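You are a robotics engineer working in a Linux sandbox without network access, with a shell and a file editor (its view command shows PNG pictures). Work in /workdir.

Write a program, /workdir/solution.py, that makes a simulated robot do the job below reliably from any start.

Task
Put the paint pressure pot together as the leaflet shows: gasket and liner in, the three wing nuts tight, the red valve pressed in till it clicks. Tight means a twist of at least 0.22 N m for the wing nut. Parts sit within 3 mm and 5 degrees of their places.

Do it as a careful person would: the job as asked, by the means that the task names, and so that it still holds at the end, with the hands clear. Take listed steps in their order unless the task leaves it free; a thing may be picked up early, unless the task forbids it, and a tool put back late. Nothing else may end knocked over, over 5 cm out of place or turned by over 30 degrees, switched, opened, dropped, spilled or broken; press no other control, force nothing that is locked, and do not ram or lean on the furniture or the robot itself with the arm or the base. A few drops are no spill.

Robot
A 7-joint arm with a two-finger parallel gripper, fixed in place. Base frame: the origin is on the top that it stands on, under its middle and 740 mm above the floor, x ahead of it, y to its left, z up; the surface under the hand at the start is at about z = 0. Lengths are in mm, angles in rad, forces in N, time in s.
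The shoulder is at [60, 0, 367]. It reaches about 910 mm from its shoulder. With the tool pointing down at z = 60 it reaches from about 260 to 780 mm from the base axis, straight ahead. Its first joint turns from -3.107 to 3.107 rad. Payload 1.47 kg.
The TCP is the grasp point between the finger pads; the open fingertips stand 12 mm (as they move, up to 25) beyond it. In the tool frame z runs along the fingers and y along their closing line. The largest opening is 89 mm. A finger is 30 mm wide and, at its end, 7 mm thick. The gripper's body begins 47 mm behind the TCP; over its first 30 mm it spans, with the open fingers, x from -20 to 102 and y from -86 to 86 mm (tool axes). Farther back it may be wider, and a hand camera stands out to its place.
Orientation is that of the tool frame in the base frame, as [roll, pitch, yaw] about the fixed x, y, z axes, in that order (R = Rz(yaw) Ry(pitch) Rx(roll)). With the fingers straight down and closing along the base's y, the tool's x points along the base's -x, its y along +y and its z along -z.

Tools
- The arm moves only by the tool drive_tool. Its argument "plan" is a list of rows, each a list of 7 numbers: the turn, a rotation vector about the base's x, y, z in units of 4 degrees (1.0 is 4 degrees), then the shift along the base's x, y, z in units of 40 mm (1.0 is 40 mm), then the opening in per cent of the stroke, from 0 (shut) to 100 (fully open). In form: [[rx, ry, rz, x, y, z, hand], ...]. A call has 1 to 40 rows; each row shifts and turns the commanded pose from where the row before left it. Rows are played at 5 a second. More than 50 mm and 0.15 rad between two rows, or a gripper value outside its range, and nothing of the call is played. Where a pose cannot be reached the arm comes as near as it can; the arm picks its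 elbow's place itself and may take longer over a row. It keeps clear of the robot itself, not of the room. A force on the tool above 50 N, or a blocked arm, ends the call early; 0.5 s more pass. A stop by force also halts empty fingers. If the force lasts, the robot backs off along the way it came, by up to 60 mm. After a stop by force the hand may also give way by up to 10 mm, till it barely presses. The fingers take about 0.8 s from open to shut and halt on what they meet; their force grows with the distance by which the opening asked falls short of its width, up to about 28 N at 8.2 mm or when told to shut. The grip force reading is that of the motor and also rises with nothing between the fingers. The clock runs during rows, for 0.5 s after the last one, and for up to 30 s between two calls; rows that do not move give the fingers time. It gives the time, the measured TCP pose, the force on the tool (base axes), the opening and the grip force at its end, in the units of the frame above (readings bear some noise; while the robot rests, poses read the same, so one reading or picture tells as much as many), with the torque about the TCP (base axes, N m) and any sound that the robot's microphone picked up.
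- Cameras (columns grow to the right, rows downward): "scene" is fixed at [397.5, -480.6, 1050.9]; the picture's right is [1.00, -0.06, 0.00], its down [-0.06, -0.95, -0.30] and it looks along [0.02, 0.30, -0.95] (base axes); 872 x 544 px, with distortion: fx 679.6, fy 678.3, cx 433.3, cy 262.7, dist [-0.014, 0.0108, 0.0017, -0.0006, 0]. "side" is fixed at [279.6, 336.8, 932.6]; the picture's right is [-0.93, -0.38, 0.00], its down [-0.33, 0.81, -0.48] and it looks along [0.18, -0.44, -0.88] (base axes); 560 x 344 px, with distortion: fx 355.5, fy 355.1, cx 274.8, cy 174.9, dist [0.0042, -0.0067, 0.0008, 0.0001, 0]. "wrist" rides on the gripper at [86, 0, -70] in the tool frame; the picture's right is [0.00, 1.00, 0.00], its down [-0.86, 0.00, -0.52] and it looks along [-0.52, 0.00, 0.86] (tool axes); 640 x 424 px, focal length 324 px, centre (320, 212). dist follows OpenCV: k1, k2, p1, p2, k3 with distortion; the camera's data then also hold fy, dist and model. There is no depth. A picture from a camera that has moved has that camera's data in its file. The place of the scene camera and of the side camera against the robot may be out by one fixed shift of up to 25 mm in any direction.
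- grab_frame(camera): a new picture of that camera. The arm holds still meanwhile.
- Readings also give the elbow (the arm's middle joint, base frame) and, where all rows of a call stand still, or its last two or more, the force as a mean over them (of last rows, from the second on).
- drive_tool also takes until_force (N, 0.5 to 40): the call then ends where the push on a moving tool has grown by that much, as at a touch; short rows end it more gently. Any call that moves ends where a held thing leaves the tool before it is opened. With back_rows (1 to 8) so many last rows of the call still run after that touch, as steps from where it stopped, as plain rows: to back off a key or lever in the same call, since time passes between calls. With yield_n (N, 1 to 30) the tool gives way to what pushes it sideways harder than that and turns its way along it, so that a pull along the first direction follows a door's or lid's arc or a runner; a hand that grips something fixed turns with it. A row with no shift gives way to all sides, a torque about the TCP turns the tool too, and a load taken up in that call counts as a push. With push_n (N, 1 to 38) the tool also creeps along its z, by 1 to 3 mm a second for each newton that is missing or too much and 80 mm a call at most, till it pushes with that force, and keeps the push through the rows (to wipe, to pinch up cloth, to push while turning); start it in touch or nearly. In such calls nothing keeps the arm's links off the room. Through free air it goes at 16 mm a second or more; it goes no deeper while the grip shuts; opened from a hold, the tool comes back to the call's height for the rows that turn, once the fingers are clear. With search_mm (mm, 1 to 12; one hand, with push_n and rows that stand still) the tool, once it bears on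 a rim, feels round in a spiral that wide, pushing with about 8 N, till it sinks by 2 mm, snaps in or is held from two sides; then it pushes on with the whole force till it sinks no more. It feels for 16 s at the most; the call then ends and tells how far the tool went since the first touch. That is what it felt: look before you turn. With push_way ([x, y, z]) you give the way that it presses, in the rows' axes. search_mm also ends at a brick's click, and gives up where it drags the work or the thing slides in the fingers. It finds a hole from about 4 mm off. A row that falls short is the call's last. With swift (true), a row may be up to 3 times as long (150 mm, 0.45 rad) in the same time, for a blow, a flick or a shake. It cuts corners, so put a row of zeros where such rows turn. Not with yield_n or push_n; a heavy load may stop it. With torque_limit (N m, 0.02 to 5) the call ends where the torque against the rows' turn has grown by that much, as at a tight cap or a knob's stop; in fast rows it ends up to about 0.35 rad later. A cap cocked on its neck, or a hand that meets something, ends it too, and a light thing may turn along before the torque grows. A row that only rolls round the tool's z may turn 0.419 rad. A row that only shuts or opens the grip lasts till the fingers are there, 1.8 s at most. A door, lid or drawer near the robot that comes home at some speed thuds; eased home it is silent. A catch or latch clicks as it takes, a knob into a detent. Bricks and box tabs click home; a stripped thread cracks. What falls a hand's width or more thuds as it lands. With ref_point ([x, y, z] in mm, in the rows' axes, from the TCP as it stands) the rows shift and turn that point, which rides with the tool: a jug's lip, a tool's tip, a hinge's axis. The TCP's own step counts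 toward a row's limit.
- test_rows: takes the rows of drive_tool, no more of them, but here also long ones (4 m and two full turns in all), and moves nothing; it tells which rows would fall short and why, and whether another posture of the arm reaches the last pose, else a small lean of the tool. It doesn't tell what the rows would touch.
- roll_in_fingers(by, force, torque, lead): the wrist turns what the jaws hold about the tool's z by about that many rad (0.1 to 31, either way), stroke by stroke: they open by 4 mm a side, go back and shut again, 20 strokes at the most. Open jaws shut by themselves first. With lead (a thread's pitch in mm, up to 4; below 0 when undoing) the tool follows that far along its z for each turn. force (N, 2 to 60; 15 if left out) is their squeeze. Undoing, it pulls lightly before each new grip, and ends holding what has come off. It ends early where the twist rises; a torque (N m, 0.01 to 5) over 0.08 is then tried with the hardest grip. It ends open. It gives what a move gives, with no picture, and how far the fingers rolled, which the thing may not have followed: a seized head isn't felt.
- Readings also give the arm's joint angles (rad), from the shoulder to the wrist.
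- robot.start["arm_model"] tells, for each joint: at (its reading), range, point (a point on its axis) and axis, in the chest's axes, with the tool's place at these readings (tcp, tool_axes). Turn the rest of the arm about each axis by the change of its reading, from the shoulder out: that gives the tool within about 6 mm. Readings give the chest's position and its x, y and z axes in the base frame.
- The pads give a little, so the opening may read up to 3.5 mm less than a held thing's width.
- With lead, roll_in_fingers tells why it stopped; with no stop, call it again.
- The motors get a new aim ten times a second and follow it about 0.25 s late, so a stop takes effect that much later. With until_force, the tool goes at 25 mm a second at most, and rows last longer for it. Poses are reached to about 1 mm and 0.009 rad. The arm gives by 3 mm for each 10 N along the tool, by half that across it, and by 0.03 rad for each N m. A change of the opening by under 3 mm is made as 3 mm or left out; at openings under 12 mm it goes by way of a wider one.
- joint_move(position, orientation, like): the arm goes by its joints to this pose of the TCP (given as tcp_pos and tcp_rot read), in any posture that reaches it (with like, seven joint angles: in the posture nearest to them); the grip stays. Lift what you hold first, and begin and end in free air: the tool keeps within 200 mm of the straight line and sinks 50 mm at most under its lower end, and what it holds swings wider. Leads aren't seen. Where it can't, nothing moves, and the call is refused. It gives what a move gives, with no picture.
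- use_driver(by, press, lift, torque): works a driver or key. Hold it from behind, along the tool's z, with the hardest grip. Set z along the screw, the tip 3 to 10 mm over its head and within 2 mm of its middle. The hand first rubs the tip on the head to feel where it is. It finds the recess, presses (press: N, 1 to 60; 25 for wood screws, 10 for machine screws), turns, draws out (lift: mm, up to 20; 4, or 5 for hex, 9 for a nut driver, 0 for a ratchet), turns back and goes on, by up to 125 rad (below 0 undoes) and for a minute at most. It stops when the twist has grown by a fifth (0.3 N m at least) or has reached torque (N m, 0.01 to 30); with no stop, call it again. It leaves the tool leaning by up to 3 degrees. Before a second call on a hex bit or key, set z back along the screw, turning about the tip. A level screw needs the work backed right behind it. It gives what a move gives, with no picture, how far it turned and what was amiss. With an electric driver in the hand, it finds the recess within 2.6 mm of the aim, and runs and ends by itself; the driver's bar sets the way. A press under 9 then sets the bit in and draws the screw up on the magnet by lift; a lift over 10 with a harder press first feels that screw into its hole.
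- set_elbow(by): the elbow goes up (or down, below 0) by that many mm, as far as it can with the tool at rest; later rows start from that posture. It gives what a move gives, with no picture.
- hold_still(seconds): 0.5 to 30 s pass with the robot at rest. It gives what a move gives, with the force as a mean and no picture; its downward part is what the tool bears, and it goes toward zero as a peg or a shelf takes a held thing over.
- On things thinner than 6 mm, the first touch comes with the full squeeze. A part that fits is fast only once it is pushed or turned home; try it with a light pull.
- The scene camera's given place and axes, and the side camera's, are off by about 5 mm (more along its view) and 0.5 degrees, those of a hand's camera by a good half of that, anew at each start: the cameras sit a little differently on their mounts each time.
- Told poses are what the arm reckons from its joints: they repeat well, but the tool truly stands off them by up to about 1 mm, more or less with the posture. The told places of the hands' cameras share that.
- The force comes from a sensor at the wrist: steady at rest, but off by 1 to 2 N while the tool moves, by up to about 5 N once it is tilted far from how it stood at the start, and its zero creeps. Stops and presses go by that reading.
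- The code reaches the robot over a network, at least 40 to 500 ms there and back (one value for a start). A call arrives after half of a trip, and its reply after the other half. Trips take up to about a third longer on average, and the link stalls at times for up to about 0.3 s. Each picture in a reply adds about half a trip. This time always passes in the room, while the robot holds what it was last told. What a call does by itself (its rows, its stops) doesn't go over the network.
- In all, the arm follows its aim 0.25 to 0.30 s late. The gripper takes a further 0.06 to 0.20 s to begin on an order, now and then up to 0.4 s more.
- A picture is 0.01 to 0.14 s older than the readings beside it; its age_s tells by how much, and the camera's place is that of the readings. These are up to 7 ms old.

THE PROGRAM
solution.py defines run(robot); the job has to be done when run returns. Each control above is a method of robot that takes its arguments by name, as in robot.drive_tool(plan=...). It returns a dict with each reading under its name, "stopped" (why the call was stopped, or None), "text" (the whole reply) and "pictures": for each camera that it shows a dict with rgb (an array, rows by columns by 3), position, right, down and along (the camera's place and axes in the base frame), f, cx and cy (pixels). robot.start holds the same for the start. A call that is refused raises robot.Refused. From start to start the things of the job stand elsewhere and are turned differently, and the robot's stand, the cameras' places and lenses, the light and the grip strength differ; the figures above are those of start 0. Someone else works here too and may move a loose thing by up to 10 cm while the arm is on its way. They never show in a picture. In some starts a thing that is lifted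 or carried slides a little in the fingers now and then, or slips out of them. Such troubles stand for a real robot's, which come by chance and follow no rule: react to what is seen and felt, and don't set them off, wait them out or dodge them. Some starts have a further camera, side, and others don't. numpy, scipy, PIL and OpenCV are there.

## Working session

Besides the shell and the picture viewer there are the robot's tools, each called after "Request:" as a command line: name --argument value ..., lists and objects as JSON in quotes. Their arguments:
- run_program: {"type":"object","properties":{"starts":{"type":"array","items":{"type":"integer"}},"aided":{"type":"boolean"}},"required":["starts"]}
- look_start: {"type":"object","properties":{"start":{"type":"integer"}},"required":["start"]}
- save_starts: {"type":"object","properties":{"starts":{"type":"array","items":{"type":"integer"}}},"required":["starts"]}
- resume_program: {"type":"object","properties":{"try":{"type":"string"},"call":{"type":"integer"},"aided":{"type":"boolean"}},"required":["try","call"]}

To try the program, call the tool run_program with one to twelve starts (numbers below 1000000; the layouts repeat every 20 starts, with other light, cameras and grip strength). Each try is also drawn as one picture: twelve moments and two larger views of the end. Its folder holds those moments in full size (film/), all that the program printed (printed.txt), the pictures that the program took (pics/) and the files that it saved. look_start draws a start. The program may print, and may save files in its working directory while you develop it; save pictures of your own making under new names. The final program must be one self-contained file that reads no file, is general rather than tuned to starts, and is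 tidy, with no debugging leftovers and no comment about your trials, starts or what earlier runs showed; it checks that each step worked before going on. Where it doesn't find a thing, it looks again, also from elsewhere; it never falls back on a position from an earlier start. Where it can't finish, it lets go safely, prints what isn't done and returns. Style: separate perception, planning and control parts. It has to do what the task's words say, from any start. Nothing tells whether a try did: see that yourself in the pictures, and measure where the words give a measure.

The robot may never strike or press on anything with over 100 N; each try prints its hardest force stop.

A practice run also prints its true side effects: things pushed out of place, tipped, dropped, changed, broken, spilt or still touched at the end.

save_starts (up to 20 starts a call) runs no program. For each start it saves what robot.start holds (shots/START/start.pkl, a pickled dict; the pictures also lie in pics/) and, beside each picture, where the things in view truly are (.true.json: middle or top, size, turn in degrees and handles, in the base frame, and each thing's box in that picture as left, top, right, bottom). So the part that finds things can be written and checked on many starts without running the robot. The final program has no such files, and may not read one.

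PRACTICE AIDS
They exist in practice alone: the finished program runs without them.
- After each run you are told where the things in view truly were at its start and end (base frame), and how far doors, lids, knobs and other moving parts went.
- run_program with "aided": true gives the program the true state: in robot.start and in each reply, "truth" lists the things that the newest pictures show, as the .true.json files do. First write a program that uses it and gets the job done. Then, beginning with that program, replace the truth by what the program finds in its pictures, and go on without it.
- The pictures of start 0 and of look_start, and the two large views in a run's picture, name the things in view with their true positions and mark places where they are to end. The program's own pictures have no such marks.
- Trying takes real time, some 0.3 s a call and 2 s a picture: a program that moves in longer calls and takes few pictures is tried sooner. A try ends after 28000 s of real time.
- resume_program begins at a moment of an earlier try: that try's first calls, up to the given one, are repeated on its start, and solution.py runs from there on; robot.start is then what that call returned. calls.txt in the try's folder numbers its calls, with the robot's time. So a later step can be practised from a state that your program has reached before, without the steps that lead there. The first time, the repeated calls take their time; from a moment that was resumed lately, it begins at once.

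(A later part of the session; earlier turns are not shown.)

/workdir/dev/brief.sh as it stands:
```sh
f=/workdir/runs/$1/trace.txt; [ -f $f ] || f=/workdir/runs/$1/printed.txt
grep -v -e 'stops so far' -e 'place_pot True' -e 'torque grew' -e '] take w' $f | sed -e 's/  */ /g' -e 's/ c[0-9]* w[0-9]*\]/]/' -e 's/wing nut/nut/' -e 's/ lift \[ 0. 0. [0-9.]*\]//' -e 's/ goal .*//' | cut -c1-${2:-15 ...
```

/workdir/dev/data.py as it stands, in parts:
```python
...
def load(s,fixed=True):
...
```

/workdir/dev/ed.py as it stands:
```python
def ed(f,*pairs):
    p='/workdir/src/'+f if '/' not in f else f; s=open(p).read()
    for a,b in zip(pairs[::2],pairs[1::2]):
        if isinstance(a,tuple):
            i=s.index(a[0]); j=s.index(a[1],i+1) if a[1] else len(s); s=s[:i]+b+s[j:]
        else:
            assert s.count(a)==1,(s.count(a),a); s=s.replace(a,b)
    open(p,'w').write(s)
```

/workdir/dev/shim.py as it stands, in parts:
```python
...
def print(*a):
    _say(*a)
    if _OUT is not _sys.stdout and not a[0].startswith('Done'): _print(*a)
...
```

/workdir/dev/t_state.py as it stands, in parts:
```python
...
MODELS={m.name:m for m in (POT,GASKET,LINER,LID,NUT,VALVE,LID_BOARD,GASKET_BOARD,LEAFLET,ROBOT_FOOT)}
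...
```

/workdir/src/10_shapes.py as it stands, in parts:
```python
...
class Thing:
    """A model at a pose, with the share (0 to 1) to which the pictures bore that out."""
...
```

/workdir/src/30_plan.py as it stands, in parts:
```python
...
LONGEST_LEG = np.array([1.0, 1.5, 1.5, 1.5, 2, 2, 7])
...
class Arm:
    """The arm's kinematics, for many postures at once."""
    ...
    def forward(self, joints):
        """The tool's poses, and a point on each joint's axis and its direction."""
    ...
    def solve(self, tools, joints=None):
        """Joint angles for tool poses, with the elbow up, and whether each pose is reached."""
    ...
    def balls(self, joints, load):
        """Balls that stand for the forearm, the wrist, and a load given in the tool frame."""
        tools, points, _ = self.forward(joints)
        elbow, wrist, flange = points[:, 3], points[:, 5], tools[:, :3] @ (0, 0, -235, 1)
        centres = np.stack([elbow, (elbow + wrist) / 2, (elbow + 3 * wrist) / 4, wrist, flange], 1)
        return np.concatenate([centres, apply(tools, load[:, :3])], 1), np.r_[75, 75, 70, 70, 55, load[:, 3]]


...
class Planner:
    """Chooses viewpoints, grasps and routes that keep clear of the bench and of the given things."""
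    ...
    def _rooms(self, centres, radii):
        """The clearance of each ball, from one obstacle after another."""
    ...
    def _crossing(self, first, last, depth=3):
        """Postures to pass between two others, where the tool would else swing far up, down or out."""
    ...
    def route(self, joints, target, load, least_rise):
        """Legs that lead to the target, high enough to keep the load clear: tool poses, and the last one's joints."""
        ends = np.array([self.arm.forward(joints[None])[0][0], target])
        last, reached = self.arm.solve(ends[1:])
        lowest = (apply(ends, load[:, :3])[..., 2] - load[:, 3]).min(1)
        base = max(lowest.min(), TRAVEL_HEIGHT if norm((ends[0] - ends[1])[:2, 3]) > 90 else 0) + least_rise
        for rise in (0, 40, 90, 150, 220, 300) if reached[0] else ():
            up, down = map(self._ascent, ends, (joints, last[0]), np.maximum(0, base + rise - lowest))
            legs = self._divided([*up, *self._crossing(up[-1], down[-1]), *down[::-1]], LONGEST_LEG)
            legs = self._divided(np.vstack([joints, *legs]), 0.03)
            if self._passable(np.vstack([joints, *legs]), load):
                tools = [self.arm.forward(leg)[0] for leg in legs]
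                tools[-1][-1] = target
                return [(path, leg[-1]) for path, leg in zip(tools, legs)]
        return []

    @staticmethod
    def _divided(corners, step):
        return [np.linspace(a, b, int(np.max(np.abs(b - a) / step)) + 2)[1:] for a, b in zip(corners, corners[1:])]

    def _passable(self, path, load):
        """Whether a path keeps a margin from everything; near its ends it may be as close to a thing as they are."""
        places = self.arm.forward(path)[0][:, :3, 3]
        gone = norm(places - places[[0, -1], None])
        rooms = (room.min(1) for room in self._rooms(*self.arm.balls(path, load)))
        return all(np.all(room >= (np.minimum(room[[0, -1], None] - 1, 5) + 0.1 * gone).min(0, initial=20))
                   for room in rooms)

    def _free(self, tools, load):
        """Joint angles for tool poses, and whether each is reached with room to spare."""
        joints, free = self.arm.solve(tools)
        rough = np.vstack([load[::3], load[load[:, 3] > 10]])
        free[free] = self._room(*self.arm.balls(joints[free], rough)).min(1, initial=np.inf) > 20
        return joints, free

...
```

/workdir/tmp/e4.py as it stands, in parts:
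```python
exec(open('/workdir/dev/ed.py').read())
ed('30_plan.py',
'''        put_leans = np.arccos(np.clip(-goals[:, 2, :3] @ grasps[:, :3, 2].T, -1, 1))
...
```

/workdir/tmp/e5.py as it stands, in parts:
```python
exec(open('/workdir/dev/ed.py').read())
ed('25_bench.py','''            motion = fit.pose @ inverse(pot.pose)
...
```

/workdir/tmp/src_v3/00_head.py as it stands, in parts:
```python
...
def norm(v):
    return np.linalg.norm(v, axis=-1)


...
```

View /workdir/runs/026_start81/film.png

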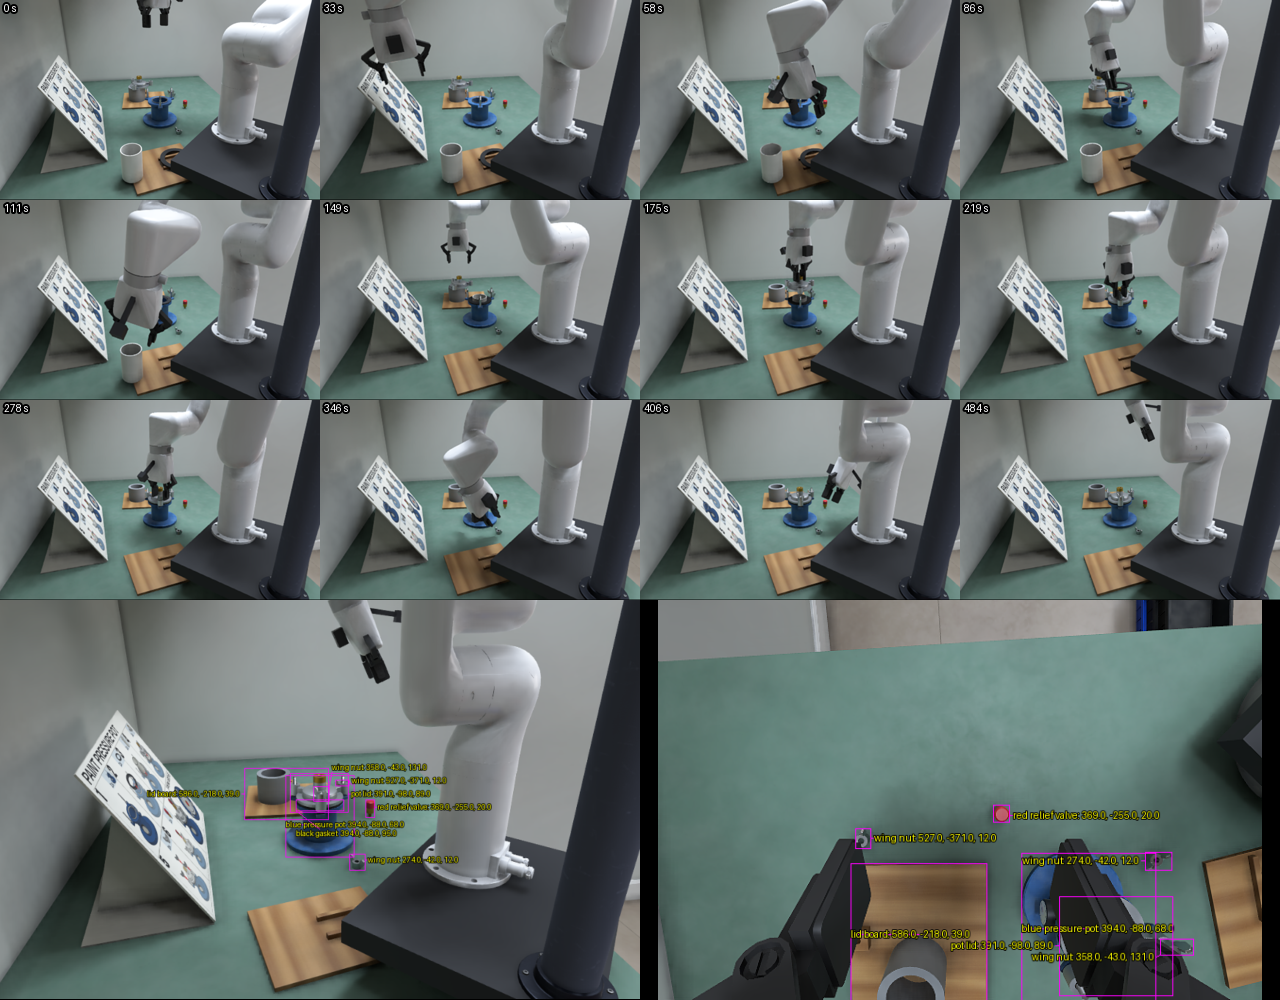

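```bash
cd /workdir/dev; cat > t_route.py <<'E'
from t_state import *
start,out=pickle.load(open('/workdir/tmp/route81.pkl','rb')); arm=Arm(start)
def pas(self,path,load):
    places=self.arm.forward(path)[0][:,:3,3]; gone=norm(places-places[[0,-1],None]); c,r=self.arm.balls(path,load); ok=True
    for k,room in enumerate(self._rooms(c,r)):
        b=room.argmin(1); room=room.min(1); need=(np.minimum(room[[0,-1],None]-1,5)+0.1*gone).min(0,initial=20); i=(room-need).argmin()
        if room[i]<need[i]: ok=False; print('    obst',k,'i',i,len(path),places[i],'room %.1f need %.1f'%(room[i],need[i]),'ends',room[[0,-1]],'ball',c[i,b[i]],r[b[i]])
    return ok
if len(sys.argv)>1: Planner._passable=pas
for n,mat,things,j,t,l,rise in out[::3]:
    P=Planner(arm,mat,[Thing(MODELS[a],b,c) for a,b,c in things]); print(n,t[:3,3],t[:3,2],t[:3,0],arm.solve(t[None]),arm.range[:,3])
    print([p[-1,:3,3] for p,q in P.route(j,t,l,rise)])
E
python3 t_route.py v
```

```text
172 [263.22 -38.13  71.7 ] [ 0.15 -0.08 -0.98] [-0.87  0.46 -0.17] (array([[-0.56,  0.11,  0.13,  2.88, -2.4 ,  0.03, -0.69]]), array([ True])) [0.13 2.98]
    obst 13 i 71 111 [ 294.57 -119.75   77.45] room -24.0 need 9.3 ends [52.74 56.93] ball [365.95 -41.66 141.92] 32.0
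    obst 14 i 82 111 [300.23 -95.51  76.18] room 2.6 need 8.6 ends [inf inf] ball [340.27 -92.61  94.34] 3.0
    obst 15 i 84 111 [300.08 -90.71  75.88] room 0.9 need 8.5 ends [inf inf] ball [359.83 -87.35 107.34] 5.0
    obst 16 i 63 111 [ 284.83 -133.04   77.92] room -30.8 need 10.0 ends [inf inf] ball [380.39 -90.72 144.46] 32.0
    obst 17 i 70 111 [ 293.57 -121.66   77.53] room -29.7 need 9.4 ends [inf inf] ball [368.75 -47.45 142.26] 32.0
    obst 13 i 75 139 [ 333.28 -137.12  139.17] room 0.7 need 14.4 ends [52.74 56.93] ball [ 367.13 -144.52  124.43] 1.5
    obst 14 i 87 139 [320.1  -90.61 127.64] room 8.5 need 11.2 ends [inf inf] ball [344.44 -76.9  106.2 ] 1.5
    obst 15 i 83 139 [ 327.66 -106.45  132.07] room 7.4 need 12.3 ends [inf inf] ball [359.46 -98.74 113.45] 1.5
    obst 16 i 82 139 [ 329.04 -110.41  133.11] room -0.5 need 12.6 ends [inf inf] ball [ 361.53 -104.5   115.01] 1.5
    obst 17 i 90 139 [312.28 -78.93 124.15] room 2.8 need 10.5 ends [inf inf] ball [338.44 -47.72 140.98] 3.0
    obst 10 i 117 141 [263.22 -38.13 161.7 ] room 10.3 need 13.6 ends [26.34 10.31] ball [165.27  -2.69 228.8 ] 32.0
    obst 15 i 92 141 [382.91 -99.81 198.01] room 15.5 need 20.0 ends [inf inf] ball [377.44 -86.63 163.16] 1.5
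    obst 16 i 107 141 [323.83 -47.95 171.05] room 9.8 need 15.4 ends [inf inf] ball [342.96 -35.8  151.52] 1.5
    obst 10 i 132 176 [263.22 -38.13 221.7 ] room 10.3 need 18.9 ends [26.34 10.31] ball [165.27  -2.69 288.8 ] 32.0
    obst 10 i 153 175 [263.22 -38.13 181.7 ] room 10.3 need 15.3 ends [26.34 10.31] ball [165.27  -2.69 248.8 ] 32.0
    obst 10 i 163 194 [268.03 -36.93 236.31] room 14.5 need 20.0 ends [26.34 10.31] ball [169.61  -2.86 303.44] 32.0
[]
183 [262.09 -43.86  71.7 ] [ 0.17  0.01 -0.98] [-0.98 -0.04 -0.17] (array([[ 0.17,  0.12, -0.15,  2.87,  2.44,  0.03,  0.69]]), array([ True])) [0.13 2.98]
    obst 13 i 44 107 [301.35  60.64  77.15] room -23.5 need 11.4 ends [26.86 56.1 ] ball [346.94 -38.43 135.97] 32.0
    obst 14 i 78 107 [322.55  -2.14  75.58] room -1.9 need 9.6 ends [inf inf] ball [352.69 -59.03  96.25] 5.0
    obst 15 i 49 107 [309.37  56.54  77.2 ] room 10.7 need 11.4 ends [inf inf] ball [339.21 -48.78 135.25] 32.0
    obst 16 i 45 107 [303.01  60.02  77.16] room -14.5 need 11.4 ends [30.43   inf] ball [345.52 -40.5  135.82] 32.0
    obst 17 i 46 107 [304.64  59.3   77.17] room -32.6 need 11.4 ends [19.84   inf] ball [344.04 -42.57 135.67] 32.0
    obst 13 i 81 128 [326.85 -21.27 124.22] room -1.1 need 11.3 ends [26.86 56.1 ] ball [354.36 -41.   124.54] 2.0
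    obst 16 i 82 128 [322.45 -24.01 123.07] room -4.4 need 11.1 ends [30.43   inf] ball [352.7  -39.44 106.79] 1.5
    obst 17 i 79 128 [335.03 -15.43 126.51] room -4.1 need 11.9 ends [19.84   inf] ball [357.46 -36.87 124.83] 2.0
    obst 10 i 114 137 [262.09 -43.86 161.7 ] room 9.1 need 13.7 ends [86.76  9.11] ball [158.4 -34.  228.8] 32.0
    obst 13 i 97 137 [362.63 -53.59 182.18] room 14.3 need 18.6 ends [26.86 56.1 ] ball [351.57 -41.5  151.01] 1.5
    obst 15 i 96 137 [367.8  -51.82 183.98] room 15.2 need 19.0 ends [30.43   inf] ball [378.73 -80.86 162.66] 1.5
    obst 16 i 98 137 [357.32 -55.12 180.4 ] room 6.4 need 18.3 ends [19.84   inf] ball [344.59 -39.19 148.75] 1.5
    obst 10 i 129 171 [262.09 -43.86 221.7 ] room 9.1 need 19.0 ends [86.76  9.11] ball [158.4 -34.  288.8] 32.0
    obst 10 i 149 170 [262.09 -43.86 181.7 ] room 9.1 need 15.4 ends [86.76  9.11] ball [158.4 -34.  248.8] 32.0
    obst 10 i 161 191 [266.12 -46.55 236.32] room 13.7 need 20.0 ends [86.76  9.11] ball [162.56 -35.37 303.42] 32.0
[]
194 [271.05 -53.86  76.47] [ 0.04  0.17 -0.98] [-0.22 -0.96 -0.17] (array([[-0.15, -0.  , -0.01,  3.02,  0.99,  0.21,  0.65]]), array([ True])) [0.13 2.98]
    obst 14 i 26 33 [270.56 -58.19  76.38] room 3.8 need 5.4 ends [ inf 6.44] ball [338.14 -82.81 103.52] 5.0
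    obst 14 i 38 46 [274.84 -56.08  82.98] room 4.8 need 5.8 ends [ inf 6.44] ball [342.03 -80.93 110.85] 5.0
    obst 11 i 58 65 [292.29 -44.57 100.27] room -1.0 need 8.3 ends [53.23 10.53] ball [361.03 -51.19 134.05] 5.0
    obst 14 i 61 65 [283.04 -48.35  88.08] room -2.2 need 6.8 ends [ inf 6.44] ball [352.22 -54.45 121.03] 5.0
    obst 15 i 46 65 [303.36 -48.89 148.34] room -2.3 need 12.7 ends [  inf 10.07] ball [340.88 -41.08 131.38] 1.5
    obst 11 i 79 86 [290.94 -44.67 101.14] room -1.4 need 8.3 ends [53.23 10.53] ball [359.71 -51.26 134.86] 5.0
    obst 14 i 82 86 [282.55 -48.05  88.57] room -1.7 need 6.8 ends [ inf 6.44] ball [351.72 -54.19 121.53] 5.0
    obst 15 i 80 86 [288.49 -45.52  96.93] room -5.7 need 7.8 ends [  inf 10.07] ball [357.36 -52.01 130.45] 5.0
    obst 11 i 86 104 [312.29 -43.41 152.79] room 4.3 need 13.7 ends [53.23 10.53] ball [348.32 -43.3  134.33] 1.5
    obst 14 i 89 104 [311.55 -40.52 139.39] room 0.3 need 12.6 ends [ inf 6.44] ball [346.88 -44.47 120.03] 1.5
    obst 15 i 87 104 [312.32 -42.2  148.37] room -3.1 need 13.4 ends [  inf 10.07] ball [348.4  -42.02 130.02] 1.5
    obst 11 i 115 122 [293.6  -44.31 100.44] room -0.6 need 8.4 ends [53.23 10.53] ball [362.3  -50.95 134.28] 5.0
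    obst 14 i 106 122 [307.86 -42.65 138.02] room 2.7 need 12.3 ends [ inf 6.44] ball [343.91 -42.67 119.6 ] 1.5
    obst 15 i 104 122 [308.11 -44.59 146.07] room -3.2 need 12.9 ends [  inf 10.07] ball [344.61 -41.51 132.68] 1.5
[]
```

```bash
cd /workdir && cat > tmp/e6.py <<'E'
exec(open('/workdir/dev/ed.py').read())
ed('30_plan.py',
('        for rise in (0, 40, 90, 150, 220, 300) if','    @staticmethod\n    def _divided'),
'''        options = [(0, [])]
        for rise in (0, 40, 90, 150, 220, 300) if reached[0] else ():
            up, down = map(self._ascent, ends, (joints, last[0]), np.maximum(0, base + rise - lowest))
            legs = self._divided([*up, *self._crossing(up[-1], down[-1]), *down[::-1]], LONGEST_LEG)
            legs = self._divided(np.vstack([joints, *legs]), 0.03)
            tools = [self.arm.forward(leg)[0] for leg in legs]
            tools[-1][-1] = target
            options.append((self._leeway(np.vstack([joints, *legs]), load), [*zip(tools, (leg[-1] for leg in legs))]))
            if options[-1][0] > 0.1:
                break
        return max(options, key=lambda option: option[0])[1]

''',
('    def _passable(','    def _free('),
'''    def _leeway(self, path, load):
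        """How much room a path gains, for each mm from its ends, where it passes closest to something."""
        places = self.arm.forward(path)[0][:, :3, 3]
        gone = norm(places - places[[0, -1], None]) + 0.1
        rooms = (np.minimum(room.min(1), 20) for room in self._rooms(*self.arm.balls(path, load)))
        return min(((room - np.minimum(room[[0, -1], None] - 1, 5)) / gone).max(0)[room < 20].min(initial=1)
                   for room in rooms)

''')
E
python3 tmp/e6.py; cd dev; python3 t_route.py; cat t_plan.py | head -30; grep -h -A3 'has moved' ../runs/02[3-6]*/trace.txt | grep -e 'has moved' | wc -l
```

```text
172 [263.22 -38.13  71.7 ] [ 0.15 -0.08 -0.98] [-0.87  0.46 -0.17] (array([[-0.56,  0.11,  0.13,  2.88, -2.4 ,  0.03, -0.69]]), array([ True])) [0.13 2.98]
[array([269.05, -87.92, 188.16]), array([269.05, -87.92, 284.48]), array([269.05, -87.92, 380.8 ]), array([ 436.78, -266.61,  575.33]), array([263.22, -38.13, 371.7 ]), array([263.22, -38.13, 271.7 ]), array([263.22, -38.13, 171.7 ]), array([263.22, -38.13,  71.7 ])]
183 [262.09 -43.86  71.7 ] [ 0.17  0.01 -0.98] [-0.98 -0.04 -0.17] (array([[ 0.17,  0.12, -0.15,  2.87,  2.44,  0.03,  0.69]]), array([ True])) [0.13 2.98]
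[array([278.69,   1.85, 186.64]), array([278.69,   1.85, 283.2 ]), array([278.69,   1.85, 379.75]), array([518.92, 100.62, 571.86]), array([262.09, -43.86, 371.7 ]), array([262.09, -43.86, 271.7 ]), array([262.09, -43.86, 171.7 ]), array([262.09, -43.86,  71.7 ])]
194 [271.05 -53.86  76.47] [ 0.04  0.17 -0.98] [-0.22 -0.96 -0.17] (array([[-0.15, -0.  , -0.01,  3.02,  0.99,  0.21,  0.65]]), array([ True])) [0.13 2.98]
[]
from data import *
PARTS={GASKET:GASKET_PART,LINER:LINER_PART,LID:LID_PART,NUT:NUT_PART,VALVE:VALVE_PART}
def bench_of(s):
    f=f'/workdir/tmp/bench{s}.pkl'; M={m.name:m for m in(POT,GASKET,LINER,LID,NUT,VALVE,LID_BOARD,GASKET_BOARD,LEAFLET)}
    if not os.path.exists(f):
        vs,T=load(s); b=Bench(); b.map_mat(vs[:9])
        for t in T:
            if t.t['tilt']:
                c=np.array(t.t['centre'],float); cv=[v for v in vs[9:] if norm(v.project(c)[0]-v.centre)<70]; F=Finder(cv,[])
                t.pose=F.refine(t.model,F.find(t.model,around(c,60),(0,9,18),np.r_[0,t.model.tilts],peaks=2)[0].pose,2).pose
        pickle.dump((b.mat,[(t.model.name,t.pose) for t in T]),open(f,'wb'))
    b=Bench(); b.mat,T=pickle.load(open(f,'rb'))
    for n,p in T:
        t=Thing(M[n],p,1)
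        if t.model is POT: b.pot=t
        elif t.model in PARTS: b.loose.append(t)
        else: b.fixtures.append(t)
    return b
def describe(arm,t,tr):
    if tr is None: return 'NONE'
    a,c=t.pose@tr.grasp,tr.goal@tr.grasp; q=arm.solve(np.array([a,c]))[0]
    return 'w%.0f cost %.2f lean %.0f/%.0f tipz %.1f j7 %.1f/%.1f j3 %.1f/%.1f lift %s'%(tr.handle.width,tr.cost,lean_of(a)/DEG,lean_of(c)/DEG,apply(tr.grasp,EZ*fingertip(tr.handle.width))[2],q[0,6],q[1,6],q[0,2],q[1,2],tr.lift.round())
if __name__=='__main__':
  for s in [int(a) for a in sys.argv[1:]] or ALL:
    b=bench_of(s); start=pickle.load(open(f'/workdir/shots/{s}/start.pkl','rb')); arm=Arm(start); print(s); k=0
    for m,part in PARTS.items():
        for t in [t for t in b.loose if t.model is m]:
            seat=b.pot.pose@(STUDS[k] if m is NUT else pose())@pose(EZ*part.seat); k+=m is NUT
            t.pose=b.grounded(t); t0=time.time(); P=Planner(arm,b.mat,b.things(t)); vp=P.viewpoints(t,2,[],arm.at,hand_balls(STROKE)); t1=time.time()
            for _ in range(3):
10
```

```bash
cd /workdir; for s in 63 77 82; do echo == $s; sh dev/brief.sh 026_start$s 130 | grep -A200 'Done: the nuts' | grep -v place_pot | grep -v 'place 2v' | head -60; done; grep -c REFUSED runs/026*/trace.txt
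```

```text
== 63
[400 791s] Done: the nuts.
[406 798s] to_seat w20 cost 0.23 lean 0/0 tipz 21.0
[421 821s] ! joint_move ['stopped: the force on the tool passed its limit at 50 N (the readings are from after the stop); the comm
[421 821s] Trying again: the arm finds no clear way.
[425 825s] see_in_hand d [0.1 0.2 0.2] r [1.1 0.5 0.2] w19.6 valve [ 359.9 -359.8 44.3] T1.5 Y-20 s0.13 | err [ 2.4 -5. -18.7] T18
[440 849s] place 4v valve [ 360.8 -360.1 10. ] T90.4 Y33 s0.75 | err [ 0.8 -0.8 -0.1] T90 Y-147.0
[440 849s] to_seat w20 cost 3.10 lean 10/82 tipz 36.8
[448 868s] ! joint_move ['heard: thud', 'stopped: the held thing left the tool; the commanded pose is now the measured one']
[448 868s] Trying again: the valve slipped out of the fingers.
[472 906s] place 4v valve [ 158.8 -293.1 9.6] T89.6 Y-15 s0.77 | err [-0.1 0.3 -0.2] T90 Y165.0
[472 906s] to_seat w20 cost 2.65 lean 50/42 tipz 20.3
[482 926s] REFUSED joint_move it found no way there; nothing moved
[483 935s] ! drive_tool ['out of reach, approached as far as the arm can: row 38 (row 38: joint 7 at its end (1 is at the shoulder
[484 936s] ! drive_tool ['out of reach, approached as far as the arm can: row 1 (row 1: joint 7 at its end (1 is at the shoulder);
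[485 936s] REFUSED joint_move it found no way there; nothing moved
[487 943s] REFUSED joint_move it found no way there; nothing moved
[489 950s] REFUSED joint_move it found no way there; nothing moved
[490 954s] ! drive_tool ['out of reach, approached as far as the arm can: row 17 (row 17: joint 1, 7 at its end (1 is at the shoul
[490 954s] Trying again: the arm finds no clear way.
[494 957s] REFUSED joint_move it found no way there; nothing moved
[496 965s] REFUSED joint_move it found no way there; nothing moved
[498 972s] REFUSED joint_move it found no way there; nothing moved
[514 999s] place 4v valve [ 158.5 -293. 9.9] T90.2 Y-16 s0.76 | err [-0.1 0.2 -0.2] T90 Y165.0
[514 999s] to_seat w20 cost 2.70 lean 40/56 tipz 21.9
[543 1048s] Trying again: the pot is not where it was.
[547 1058s] see_in_hand d [ 1.1 -0. 0.9] r [-0.9 3.2 -1.3] w19.6 valve [ 310.1 -283.1 50.8] T84.8 Y-146 s0.66 | err [ 0.5 -1.1 -0.
[549 1063s] move False left [-0.1 -0.6 9.4] F [0.1, 0.0, -0.8]
[563 1086s] place 4v valve [ 310.7 -282.9 9.9] T90.1 Y-152 s0.72 | err [ 0.1 -0.6 -0.2] T90 Y28.0
[563 1086s] to_seat w20 cost 2.53 lean 50/42 tipz 20.3
[579 1116s] ! joint_move ['stopped: the force on the tool passed its limit at 50 N (the readings are from after the stop); the com
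[582 1119s] Trying again: the arm finds no clear way.
[586 1125s] see_in_hand d [-0.2 -0.2 -0.3] r [ 1.8 1.1 -1.6] w18.0 valve [ 401.3 -427.9 54. ] T88.6 Y-26 s0.07 | err [ -8.5 -17.2 
[588 1130s] move False left [ 0.4 -0.3 13.7] F [-0.2, 0.4, -0.1]
[601 1151s] place 4v valve [ 413. -410.7 9.8] T90.0 Y-34 s0.76 | err [ 0.2 -0.1 -0.2] T90 Y145.0
[601 1151s] to_seat w20 cost 2.34 lean 50/42 tipz 20.3
[614 1176s] ! joint_move ['stopped: the force on the tool passed its limit at 50 N (the readings are from after the stop); the com
[617 1179s] ! joint_move ['stopped: the force on the tool passed its limit at 50 N (the readings are from after the stop); the com
[617 1179s] Trying again: the arm finds no clear way.
[622 1186s] see_in_hand d [ 0.1 -0.1 0.3] r [ 0.9 0.1 -0.8] w17.6 valve [ 427. -399.3 53.9] T88.2 Y123 s0.10 | err [14.9 7.3 6.5] 
[624 1190s] move False left [ 0.4 -0.2 16.6] F [0.1, 0.2, -0.7]
[637 1211s] place 4v valve [ 409.1 -405. 9.7] T89.8 Y-60 s0.76 | err [-0.2 -1.1 -0.2] T90 Y-60.0
[637 1211s] to_seat w20 cost 2.33 lean 50/42 tipz 20.3
[648 1233s] ! joint_move ['stopped: the force on the tool passed its limit at 50 N (the readings are from after the stop); the com
[654 1239s] Trying again: the arm finds no clear way.
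[658 1246s] see_in_hand d [-1.5 0.1 0.8] r [ 0.1 3. -0.1] w19.6 valve [ 400.7 -426.4 54.1] T90.9 Y149 s0.14 | err [ -6.5 -10.9 2.8
[660 1252s] move False left [-0.3 -0.6 12.6] F [-0.1, 0.3, 0.0]
[673 1271s] place 4v valve [ 404. -414. 10.] T90.3 Y-31 s0.77 | err [ 0.1 0.2 -0.1] T90 Y149.0
[673 1271s] to_seat w20 cost 2.54 lean 60/32 tipz 20.8
[681 1287s] REFUSED joint_move it found no way there; nothing moved
[683 1299s] ! drive_tool ['heard: thud, thud', 'stopped in row 11: the held thing left the tool; the commanded pose is now the mea
[683 1299s] Trying again: the valve slipped out of the fingers.
[696 1324s] place 4v valve [ 385.6 -143.6 10.1] T90.5 Y-32 s0.72 | err [-0.1 -0.5 -0. ] T90 Y149.0
[696 1324s] to_seat w20 cost 3.67 lean 15/90 tipz 38.0
[697 1330s] Trying again: the arm finds no clear way.
[699 1335s] Stopped, as 9 attempts did not do it. Not done: the valve.
[702 1343s] end
== 77
[404 948s] Done: the nuts.
[410 960s] to_seat w20 cost 0.05 lean 0/0 tipz 21.0
[432 1006s] ! joint_move ['heard: thud', 'stopped: the held thing left the tool; the commanded pose is now the measured one']
[432 1006s] Trying again: the valve slipped out of the fingers.
[445 1031s] place 4v valve [473.6 6.6 8.1] T85.7 Y-61 s0.74 | err [-0.1 -0.3 -0.4] T86 Y104.0
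[445 1031s] to_seat w20 cost 2.23 lean 46/37 tipz 20.3
[470 1082s] Trying again: the pot is not where it was.
[476 1095s] see_in_hand d [0. 0.4 2.8] r [ -0. -12.2 -0.1] w19.6 valve [ 428.2 -398.7 48.8] T76.2 Y146 s0.54 | err [-0.1 -2.3 3.6]
[478 1102s] move False left [ 0.4 1. 12.9] F [-1.2, -0.2, 0.9]
[491 1129s] place 4v valve [ 428.2 -397.4 9.8] T89.7 Y120 s0.79 | err [-0.2 -0.3 -0.1] T90 Y-60.0
[491 1129s] to_seat w20 cost 2.14 lean 40/51 tipz 20.0
[514 1179s] Trying again: the pot is not where it was.
[519 1195s] see_in_hand d [-0.3 0.4 2.2] r [-0.6 1.2 0.8] w19.9 valve [ 399.1 -427.7 53. ] T89.3 Y-28 s0.67 | err [ 0.3 0.5 -0.8] 
[521 1200s] move False left [ 0.3 -0.1 9.4] F [-0.3, 0.6, 0.3]
[534 1223s] place 4v valve [ 397.2 -425.2 9.7] T89.8 Y-30 s0.79 | err [ 1.2 0.2 -0.2] T90 Y150.0
[534 1223s] to_seat w20 cost 2.15 lean 40/51 tipz 20.0
[559 1276s] Trying again: the pot is not where it was.
[564 1291s] see_in_hand d [-0.5 0.1 1.7] r [ 0.1 1.7 -0.1] w19.6 valve [ 399.3 -427.7 52.9] T89.7 Y-29 s0.69 | err [ 0.2 0.7 -1. ]
[566 1296s] move False left [-0.3 -0.1 10. ] F [0.0, 0.7, 0.2]
[579 1320s] place 4v valve [ 395.4 -423.3 9.8] T90.0 Y-32 s0.76 | err [ 1.1 0.5 -0.2] T90 Y147.0
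[579 1320s] to_seat w20 cost 2.19 lean 50/37 tipz 20.3
[607 1375s] Trying again: the pot is not where it was.
[613 1391s] see_in_hand d [-3.5 0.4 5. ] r [ 0.2 -0.6 -0.2] w19.6 valve [ 427.7 -398.9 48.2] T87.3 Y120 s0.73 | err [-0.5 -0. -3.9
[615 1397s] move False left [ 0.1 -0.6 6.8] F [-0.6, -0.5, 0.5]
[628 1420s] place 4v valve [ 428. -404.2 9.6] T89.6 Y120 s0.79 | err [-0.4 -1.2 -0.2] T90 Y-60.0
[628 1420s] to_seat w20 cost 2.16 lean 50/37 tipz 20.3
[655 1477s] Trying again: the pot is not where it was.
[661 1494s] see_in_hand d [0.2 0.4 1.5] r [-1. -1.6 0.9] w19.6 valve [ 429.4 -399.8 53.5] T86.4 Y118 s0.60 | err [-0.1 -0.4 0.8] T
[663 1500s] move False left [-0.1 0.3 10.7] F [-1.1, -0.3, 0.2]
[676 1522s] place 4v valve [ 425. -396.5 9.7] T89.5 Y122 s0.80 | err [ 0.1 -0.1 -0.1] T90 Y-58.0
[676 1522s] to_seat w20 cost 2.31 lean 59/28 tipz 20.8
[683 1539s] Trying again: the fingers missed the valve.
[695 1562s] place 4v valve [ 405.7 -313.6 9.7] T89.6 Y8 s0.78 | err [ 0.4 -1.4 -0.1] T90 Y-172.0
[695 1562s] to_seat w20 cost 2.29 lean 40/51 tipz 20.0
[720 1618s] Trying again: the pot is not where it was.
[726 1634s] see_in_hand d [-2.6 0.6 3.7] r [ 0.5 0.1 -0.7] w19.9 valve [ 431.1 -409.3 50.2] T88.3 Y-90 s0.67 | err [-0.9 0.5 -3.3]
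[728 1640s] move False left [0.2 0.2 7.2] F [-1.5, 0.4, 0.1]
[741 1663s] place 4v valve [ 431. -408.9 9.6] T89.6 Y-90 s0.78 | err [ 0. -0.9 -0.2] T90 Y89.0
[741 1663s] to_seat w20 cost 2.24 lean 50/37 tipz 20.3
[750 1684s] REFUSED joint_move it found no way there; nothing moved
[770 1737s] ! joint_move ['heard: thud, thud', 'stopped: the held thing left the tool; the commanded pose is now the measured one'
[770 1737s] Trying again: the valve slipped out of the fingers.
[772 1740s] Stopped, as 9 attempts did not do it. Not done: the valve.
[775 1745s] end
== 82
[395 892s] Done: the nuts.
[403 903s] to_seat w20 cost 0.21 lean 0/0 tipz 21.0
[421 933s] Trying again: the arm finds no clear way.
[426 938s] see_in_hand d [-0. -0. 1.5] r [ 0.3 -4.1 0.3] w19.6 valve [598.3 10.3 43.3] T3.8 Y-25 s0.12 | err [ 2.7 0.3 -17.8] T21 
[441 962s] place 4v valve [596.1 5.6 10.2] T90.7 Y-85 s0.73 | err [-0.3 0.3 -0. ] T90 Y-79.0
[441 962s] to_seat w20 cost 2.99 lean 11/81 tipz 36.8
[458 993s] Trying again: the arm finds no clear way.
[464 1002s] see_in_hand d [ 1. -0.1 7.1] r [-0. -7.4 -0.1] w19.6 valve [579.7 11. 49.1] T95.2 Y-178 s0.38 | err [-15.4 1.3 -8.7] T
[479 1026s] place 4v valve [595. 11.5 10.2] T90.6 Y90 s0.71 | err [-0. 0.2 -0.1] T90 Y-90.0
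[479 1026s] to_seat w20 cost 3.14 lean 1/90 tipz 38.0
[495 1059s] Trying again: the arm finds no clear way.
[500 1067s] see_in_hand d [ 0.1 -0.1 6.4] r [ 0. -3.8 -2.1] w19.6 valve [580.5 9.3 48.6] T91.9 Y95 s0.26 | err [-12.5 -0. -9.1] T9
[502 1072s] move False left [ 0.3 -0.7 3. ] F [0.4, 1.1, 0.3]
[515 1090s] place 4v valve [592.6 12.7 10.1] T90.0 Y-93 s0.71 | err [-0.4 -0.3 0.1] T90 Y-93.0
[515 1090s] to_seat w20 cost 3.00 lean 20/72 tipz 36.5
[518 1102s] move False left [ 0.4 -0.1 0.1] F [-0.7, 2.2, 1.4]
[531 1121s] Trying again: the arm finds no clear way.
[537 1130s] see_in_hand d [ 0.1 -0. 0.8] r [-0.2 2.6 -0.5] w19.6 valve [509.9 19.4 52.3] T85.4 Y-73 s0.38 | err [-14.2 -0.5 -2.1] 
[539 1135s] move False left [ 0.4 -0. 11.4] F [-0.5, 1.9, 1.1]
[552 1155s] place 4v valve [523.1 19.8 9.7] T90.0 Y89 s0.72 | err [-0.9 -0.5 -0.3] T90 Y-91.0
[552 1155s] to_seat w20 cost 2.99 lean 10/81 tipz 36.8
[569 1185s] Trying again: the arm finds no clear way.
[575 1194s] see_in_hand d [-0.1 0. 0. ] r [0.1 1.2 1. ] w20.0 valve [579.9 9.8 52.8] T86.9 Y77 s0.27 | err [-14.2 0.4 -2.1] T94 Y-
[577 1199s] move False left [ 0.3 -0.2 11.8] F [0.8, 1.8, -0.1]
[590 1219s] place 4v valve [594.5 14.4 9.8] T90.0 Y-90 s0.71 | err [-0.5 -0.3 -0.2] T90 Y91.0
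[590 1219s] to_seat w20 cost 3.18 lean 10/80 tipz 36.8
[607 1255s] Trying again: the arm finds no clear way.
[612 1262s] see_in_hand d [-0.3 0. 1.4] r [ 0. 1.3 -0.1] w19.6 valve [617. 0.9 53.1] T89.3 Y143 s0.11 | err [13.6 -8.2 -5.6] T112 
[614 1267s] move False left [ 0.8 0. 10.1] F [0.0, 1.0, 0.3]
[628 1288s] place 4v valve [605.3 2.8 9.7] T89.7 Y61 s0.74 | err [-1.4 0.1 -0.2] T90 Y-118.0
[628 1288s] to_seat w20 cost 2.64 lean 40/48 tipz 21.9
[636 1304s] REFUSED joint_move it found no way there; nothing moved
[643 1335s] ! joint_move ['stopped: the force on the tool passed its limit at 50 N (the readings are from after the stop); the com
[646 1339s] Trying again: the arm finds no clear way.
[650 1346s] see_in_hand d [ 0.1 -0. 0. ] r [0.7 0.6 0.9] w19.6 valve [510. 20.9 53.7] T87.5 Y-101 s0.39 | err [-10. 0.4 -2.4] T108
[652 1351s] move False left [ 0.1 -0.2 13.1] F [0.2, 2.1, 0.6]
[665 1373s] place 4v valve [516.5 19.5 10. ] T89.8 Y-88 s0.70 | err [-0.5 -0.2 0.1] T90 Y92.0
[665 1373s] to_seat w20 cost 2.64 lean 40/48 tipz 21.9
[681 1402s] Trying again: the arm finds no clear way.
[686 1410s] see_in_hand d [0.3 0. 0.3] r [0.4 2.6 0.5] w19.6 valve [440.1 50.2 52.4] T85.5 Y-74 s0.33 | err [-10. -0.1 -2.1] T97 Y
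[688 1416s] move False left [-0.2 0. 12.2] F [0.3, 1.9, 0.4]
[701 1435s] place 4v valve [448.2 49.4 10.1] T90.6 Y-88 s0.71 | err [-0.9 0.2 -0.1] T90 Y92.0
[701 1435s] to_seat w20 cost 2.56 lean 51/45 tipz 20.3
[719 1468s] Trying again: the arm finds no clear way.
[725 1475s] see_in_hand d [ 0.3 -0. 0.5] r [ 0.8 -2. -0.7] w19.6 valve [599.6 30. 53.5] T86.2 Y-175 s0.08 | err [ 0. 16.1 0.8] T83
[727 1481s] move False left [ 0.1 0.9 11.5] F [0.3, 4.2, -0.8]
[731 1485s] Stopped, as 9 attempts did not do it. Not done: the valve.
[733 1488s] end
runs/026_start63/trace.txt:8
runs/026_start67/trace.txt:6
runs/026_start77/trace.txt:1
runs/026_start80/trace.txt:1
runs/026_start81/trace.txt:0
runs/026_start82/trace.txt:1
runs/026_start83/trace.txt:3
runs/026_start84/trace.txt:0
runs/026_start85/trace.txt:3
runs/026_start86/trace.txt:3
runs/026_start87/trace.txt:2
runs/026_start88/trace.txt:0
```

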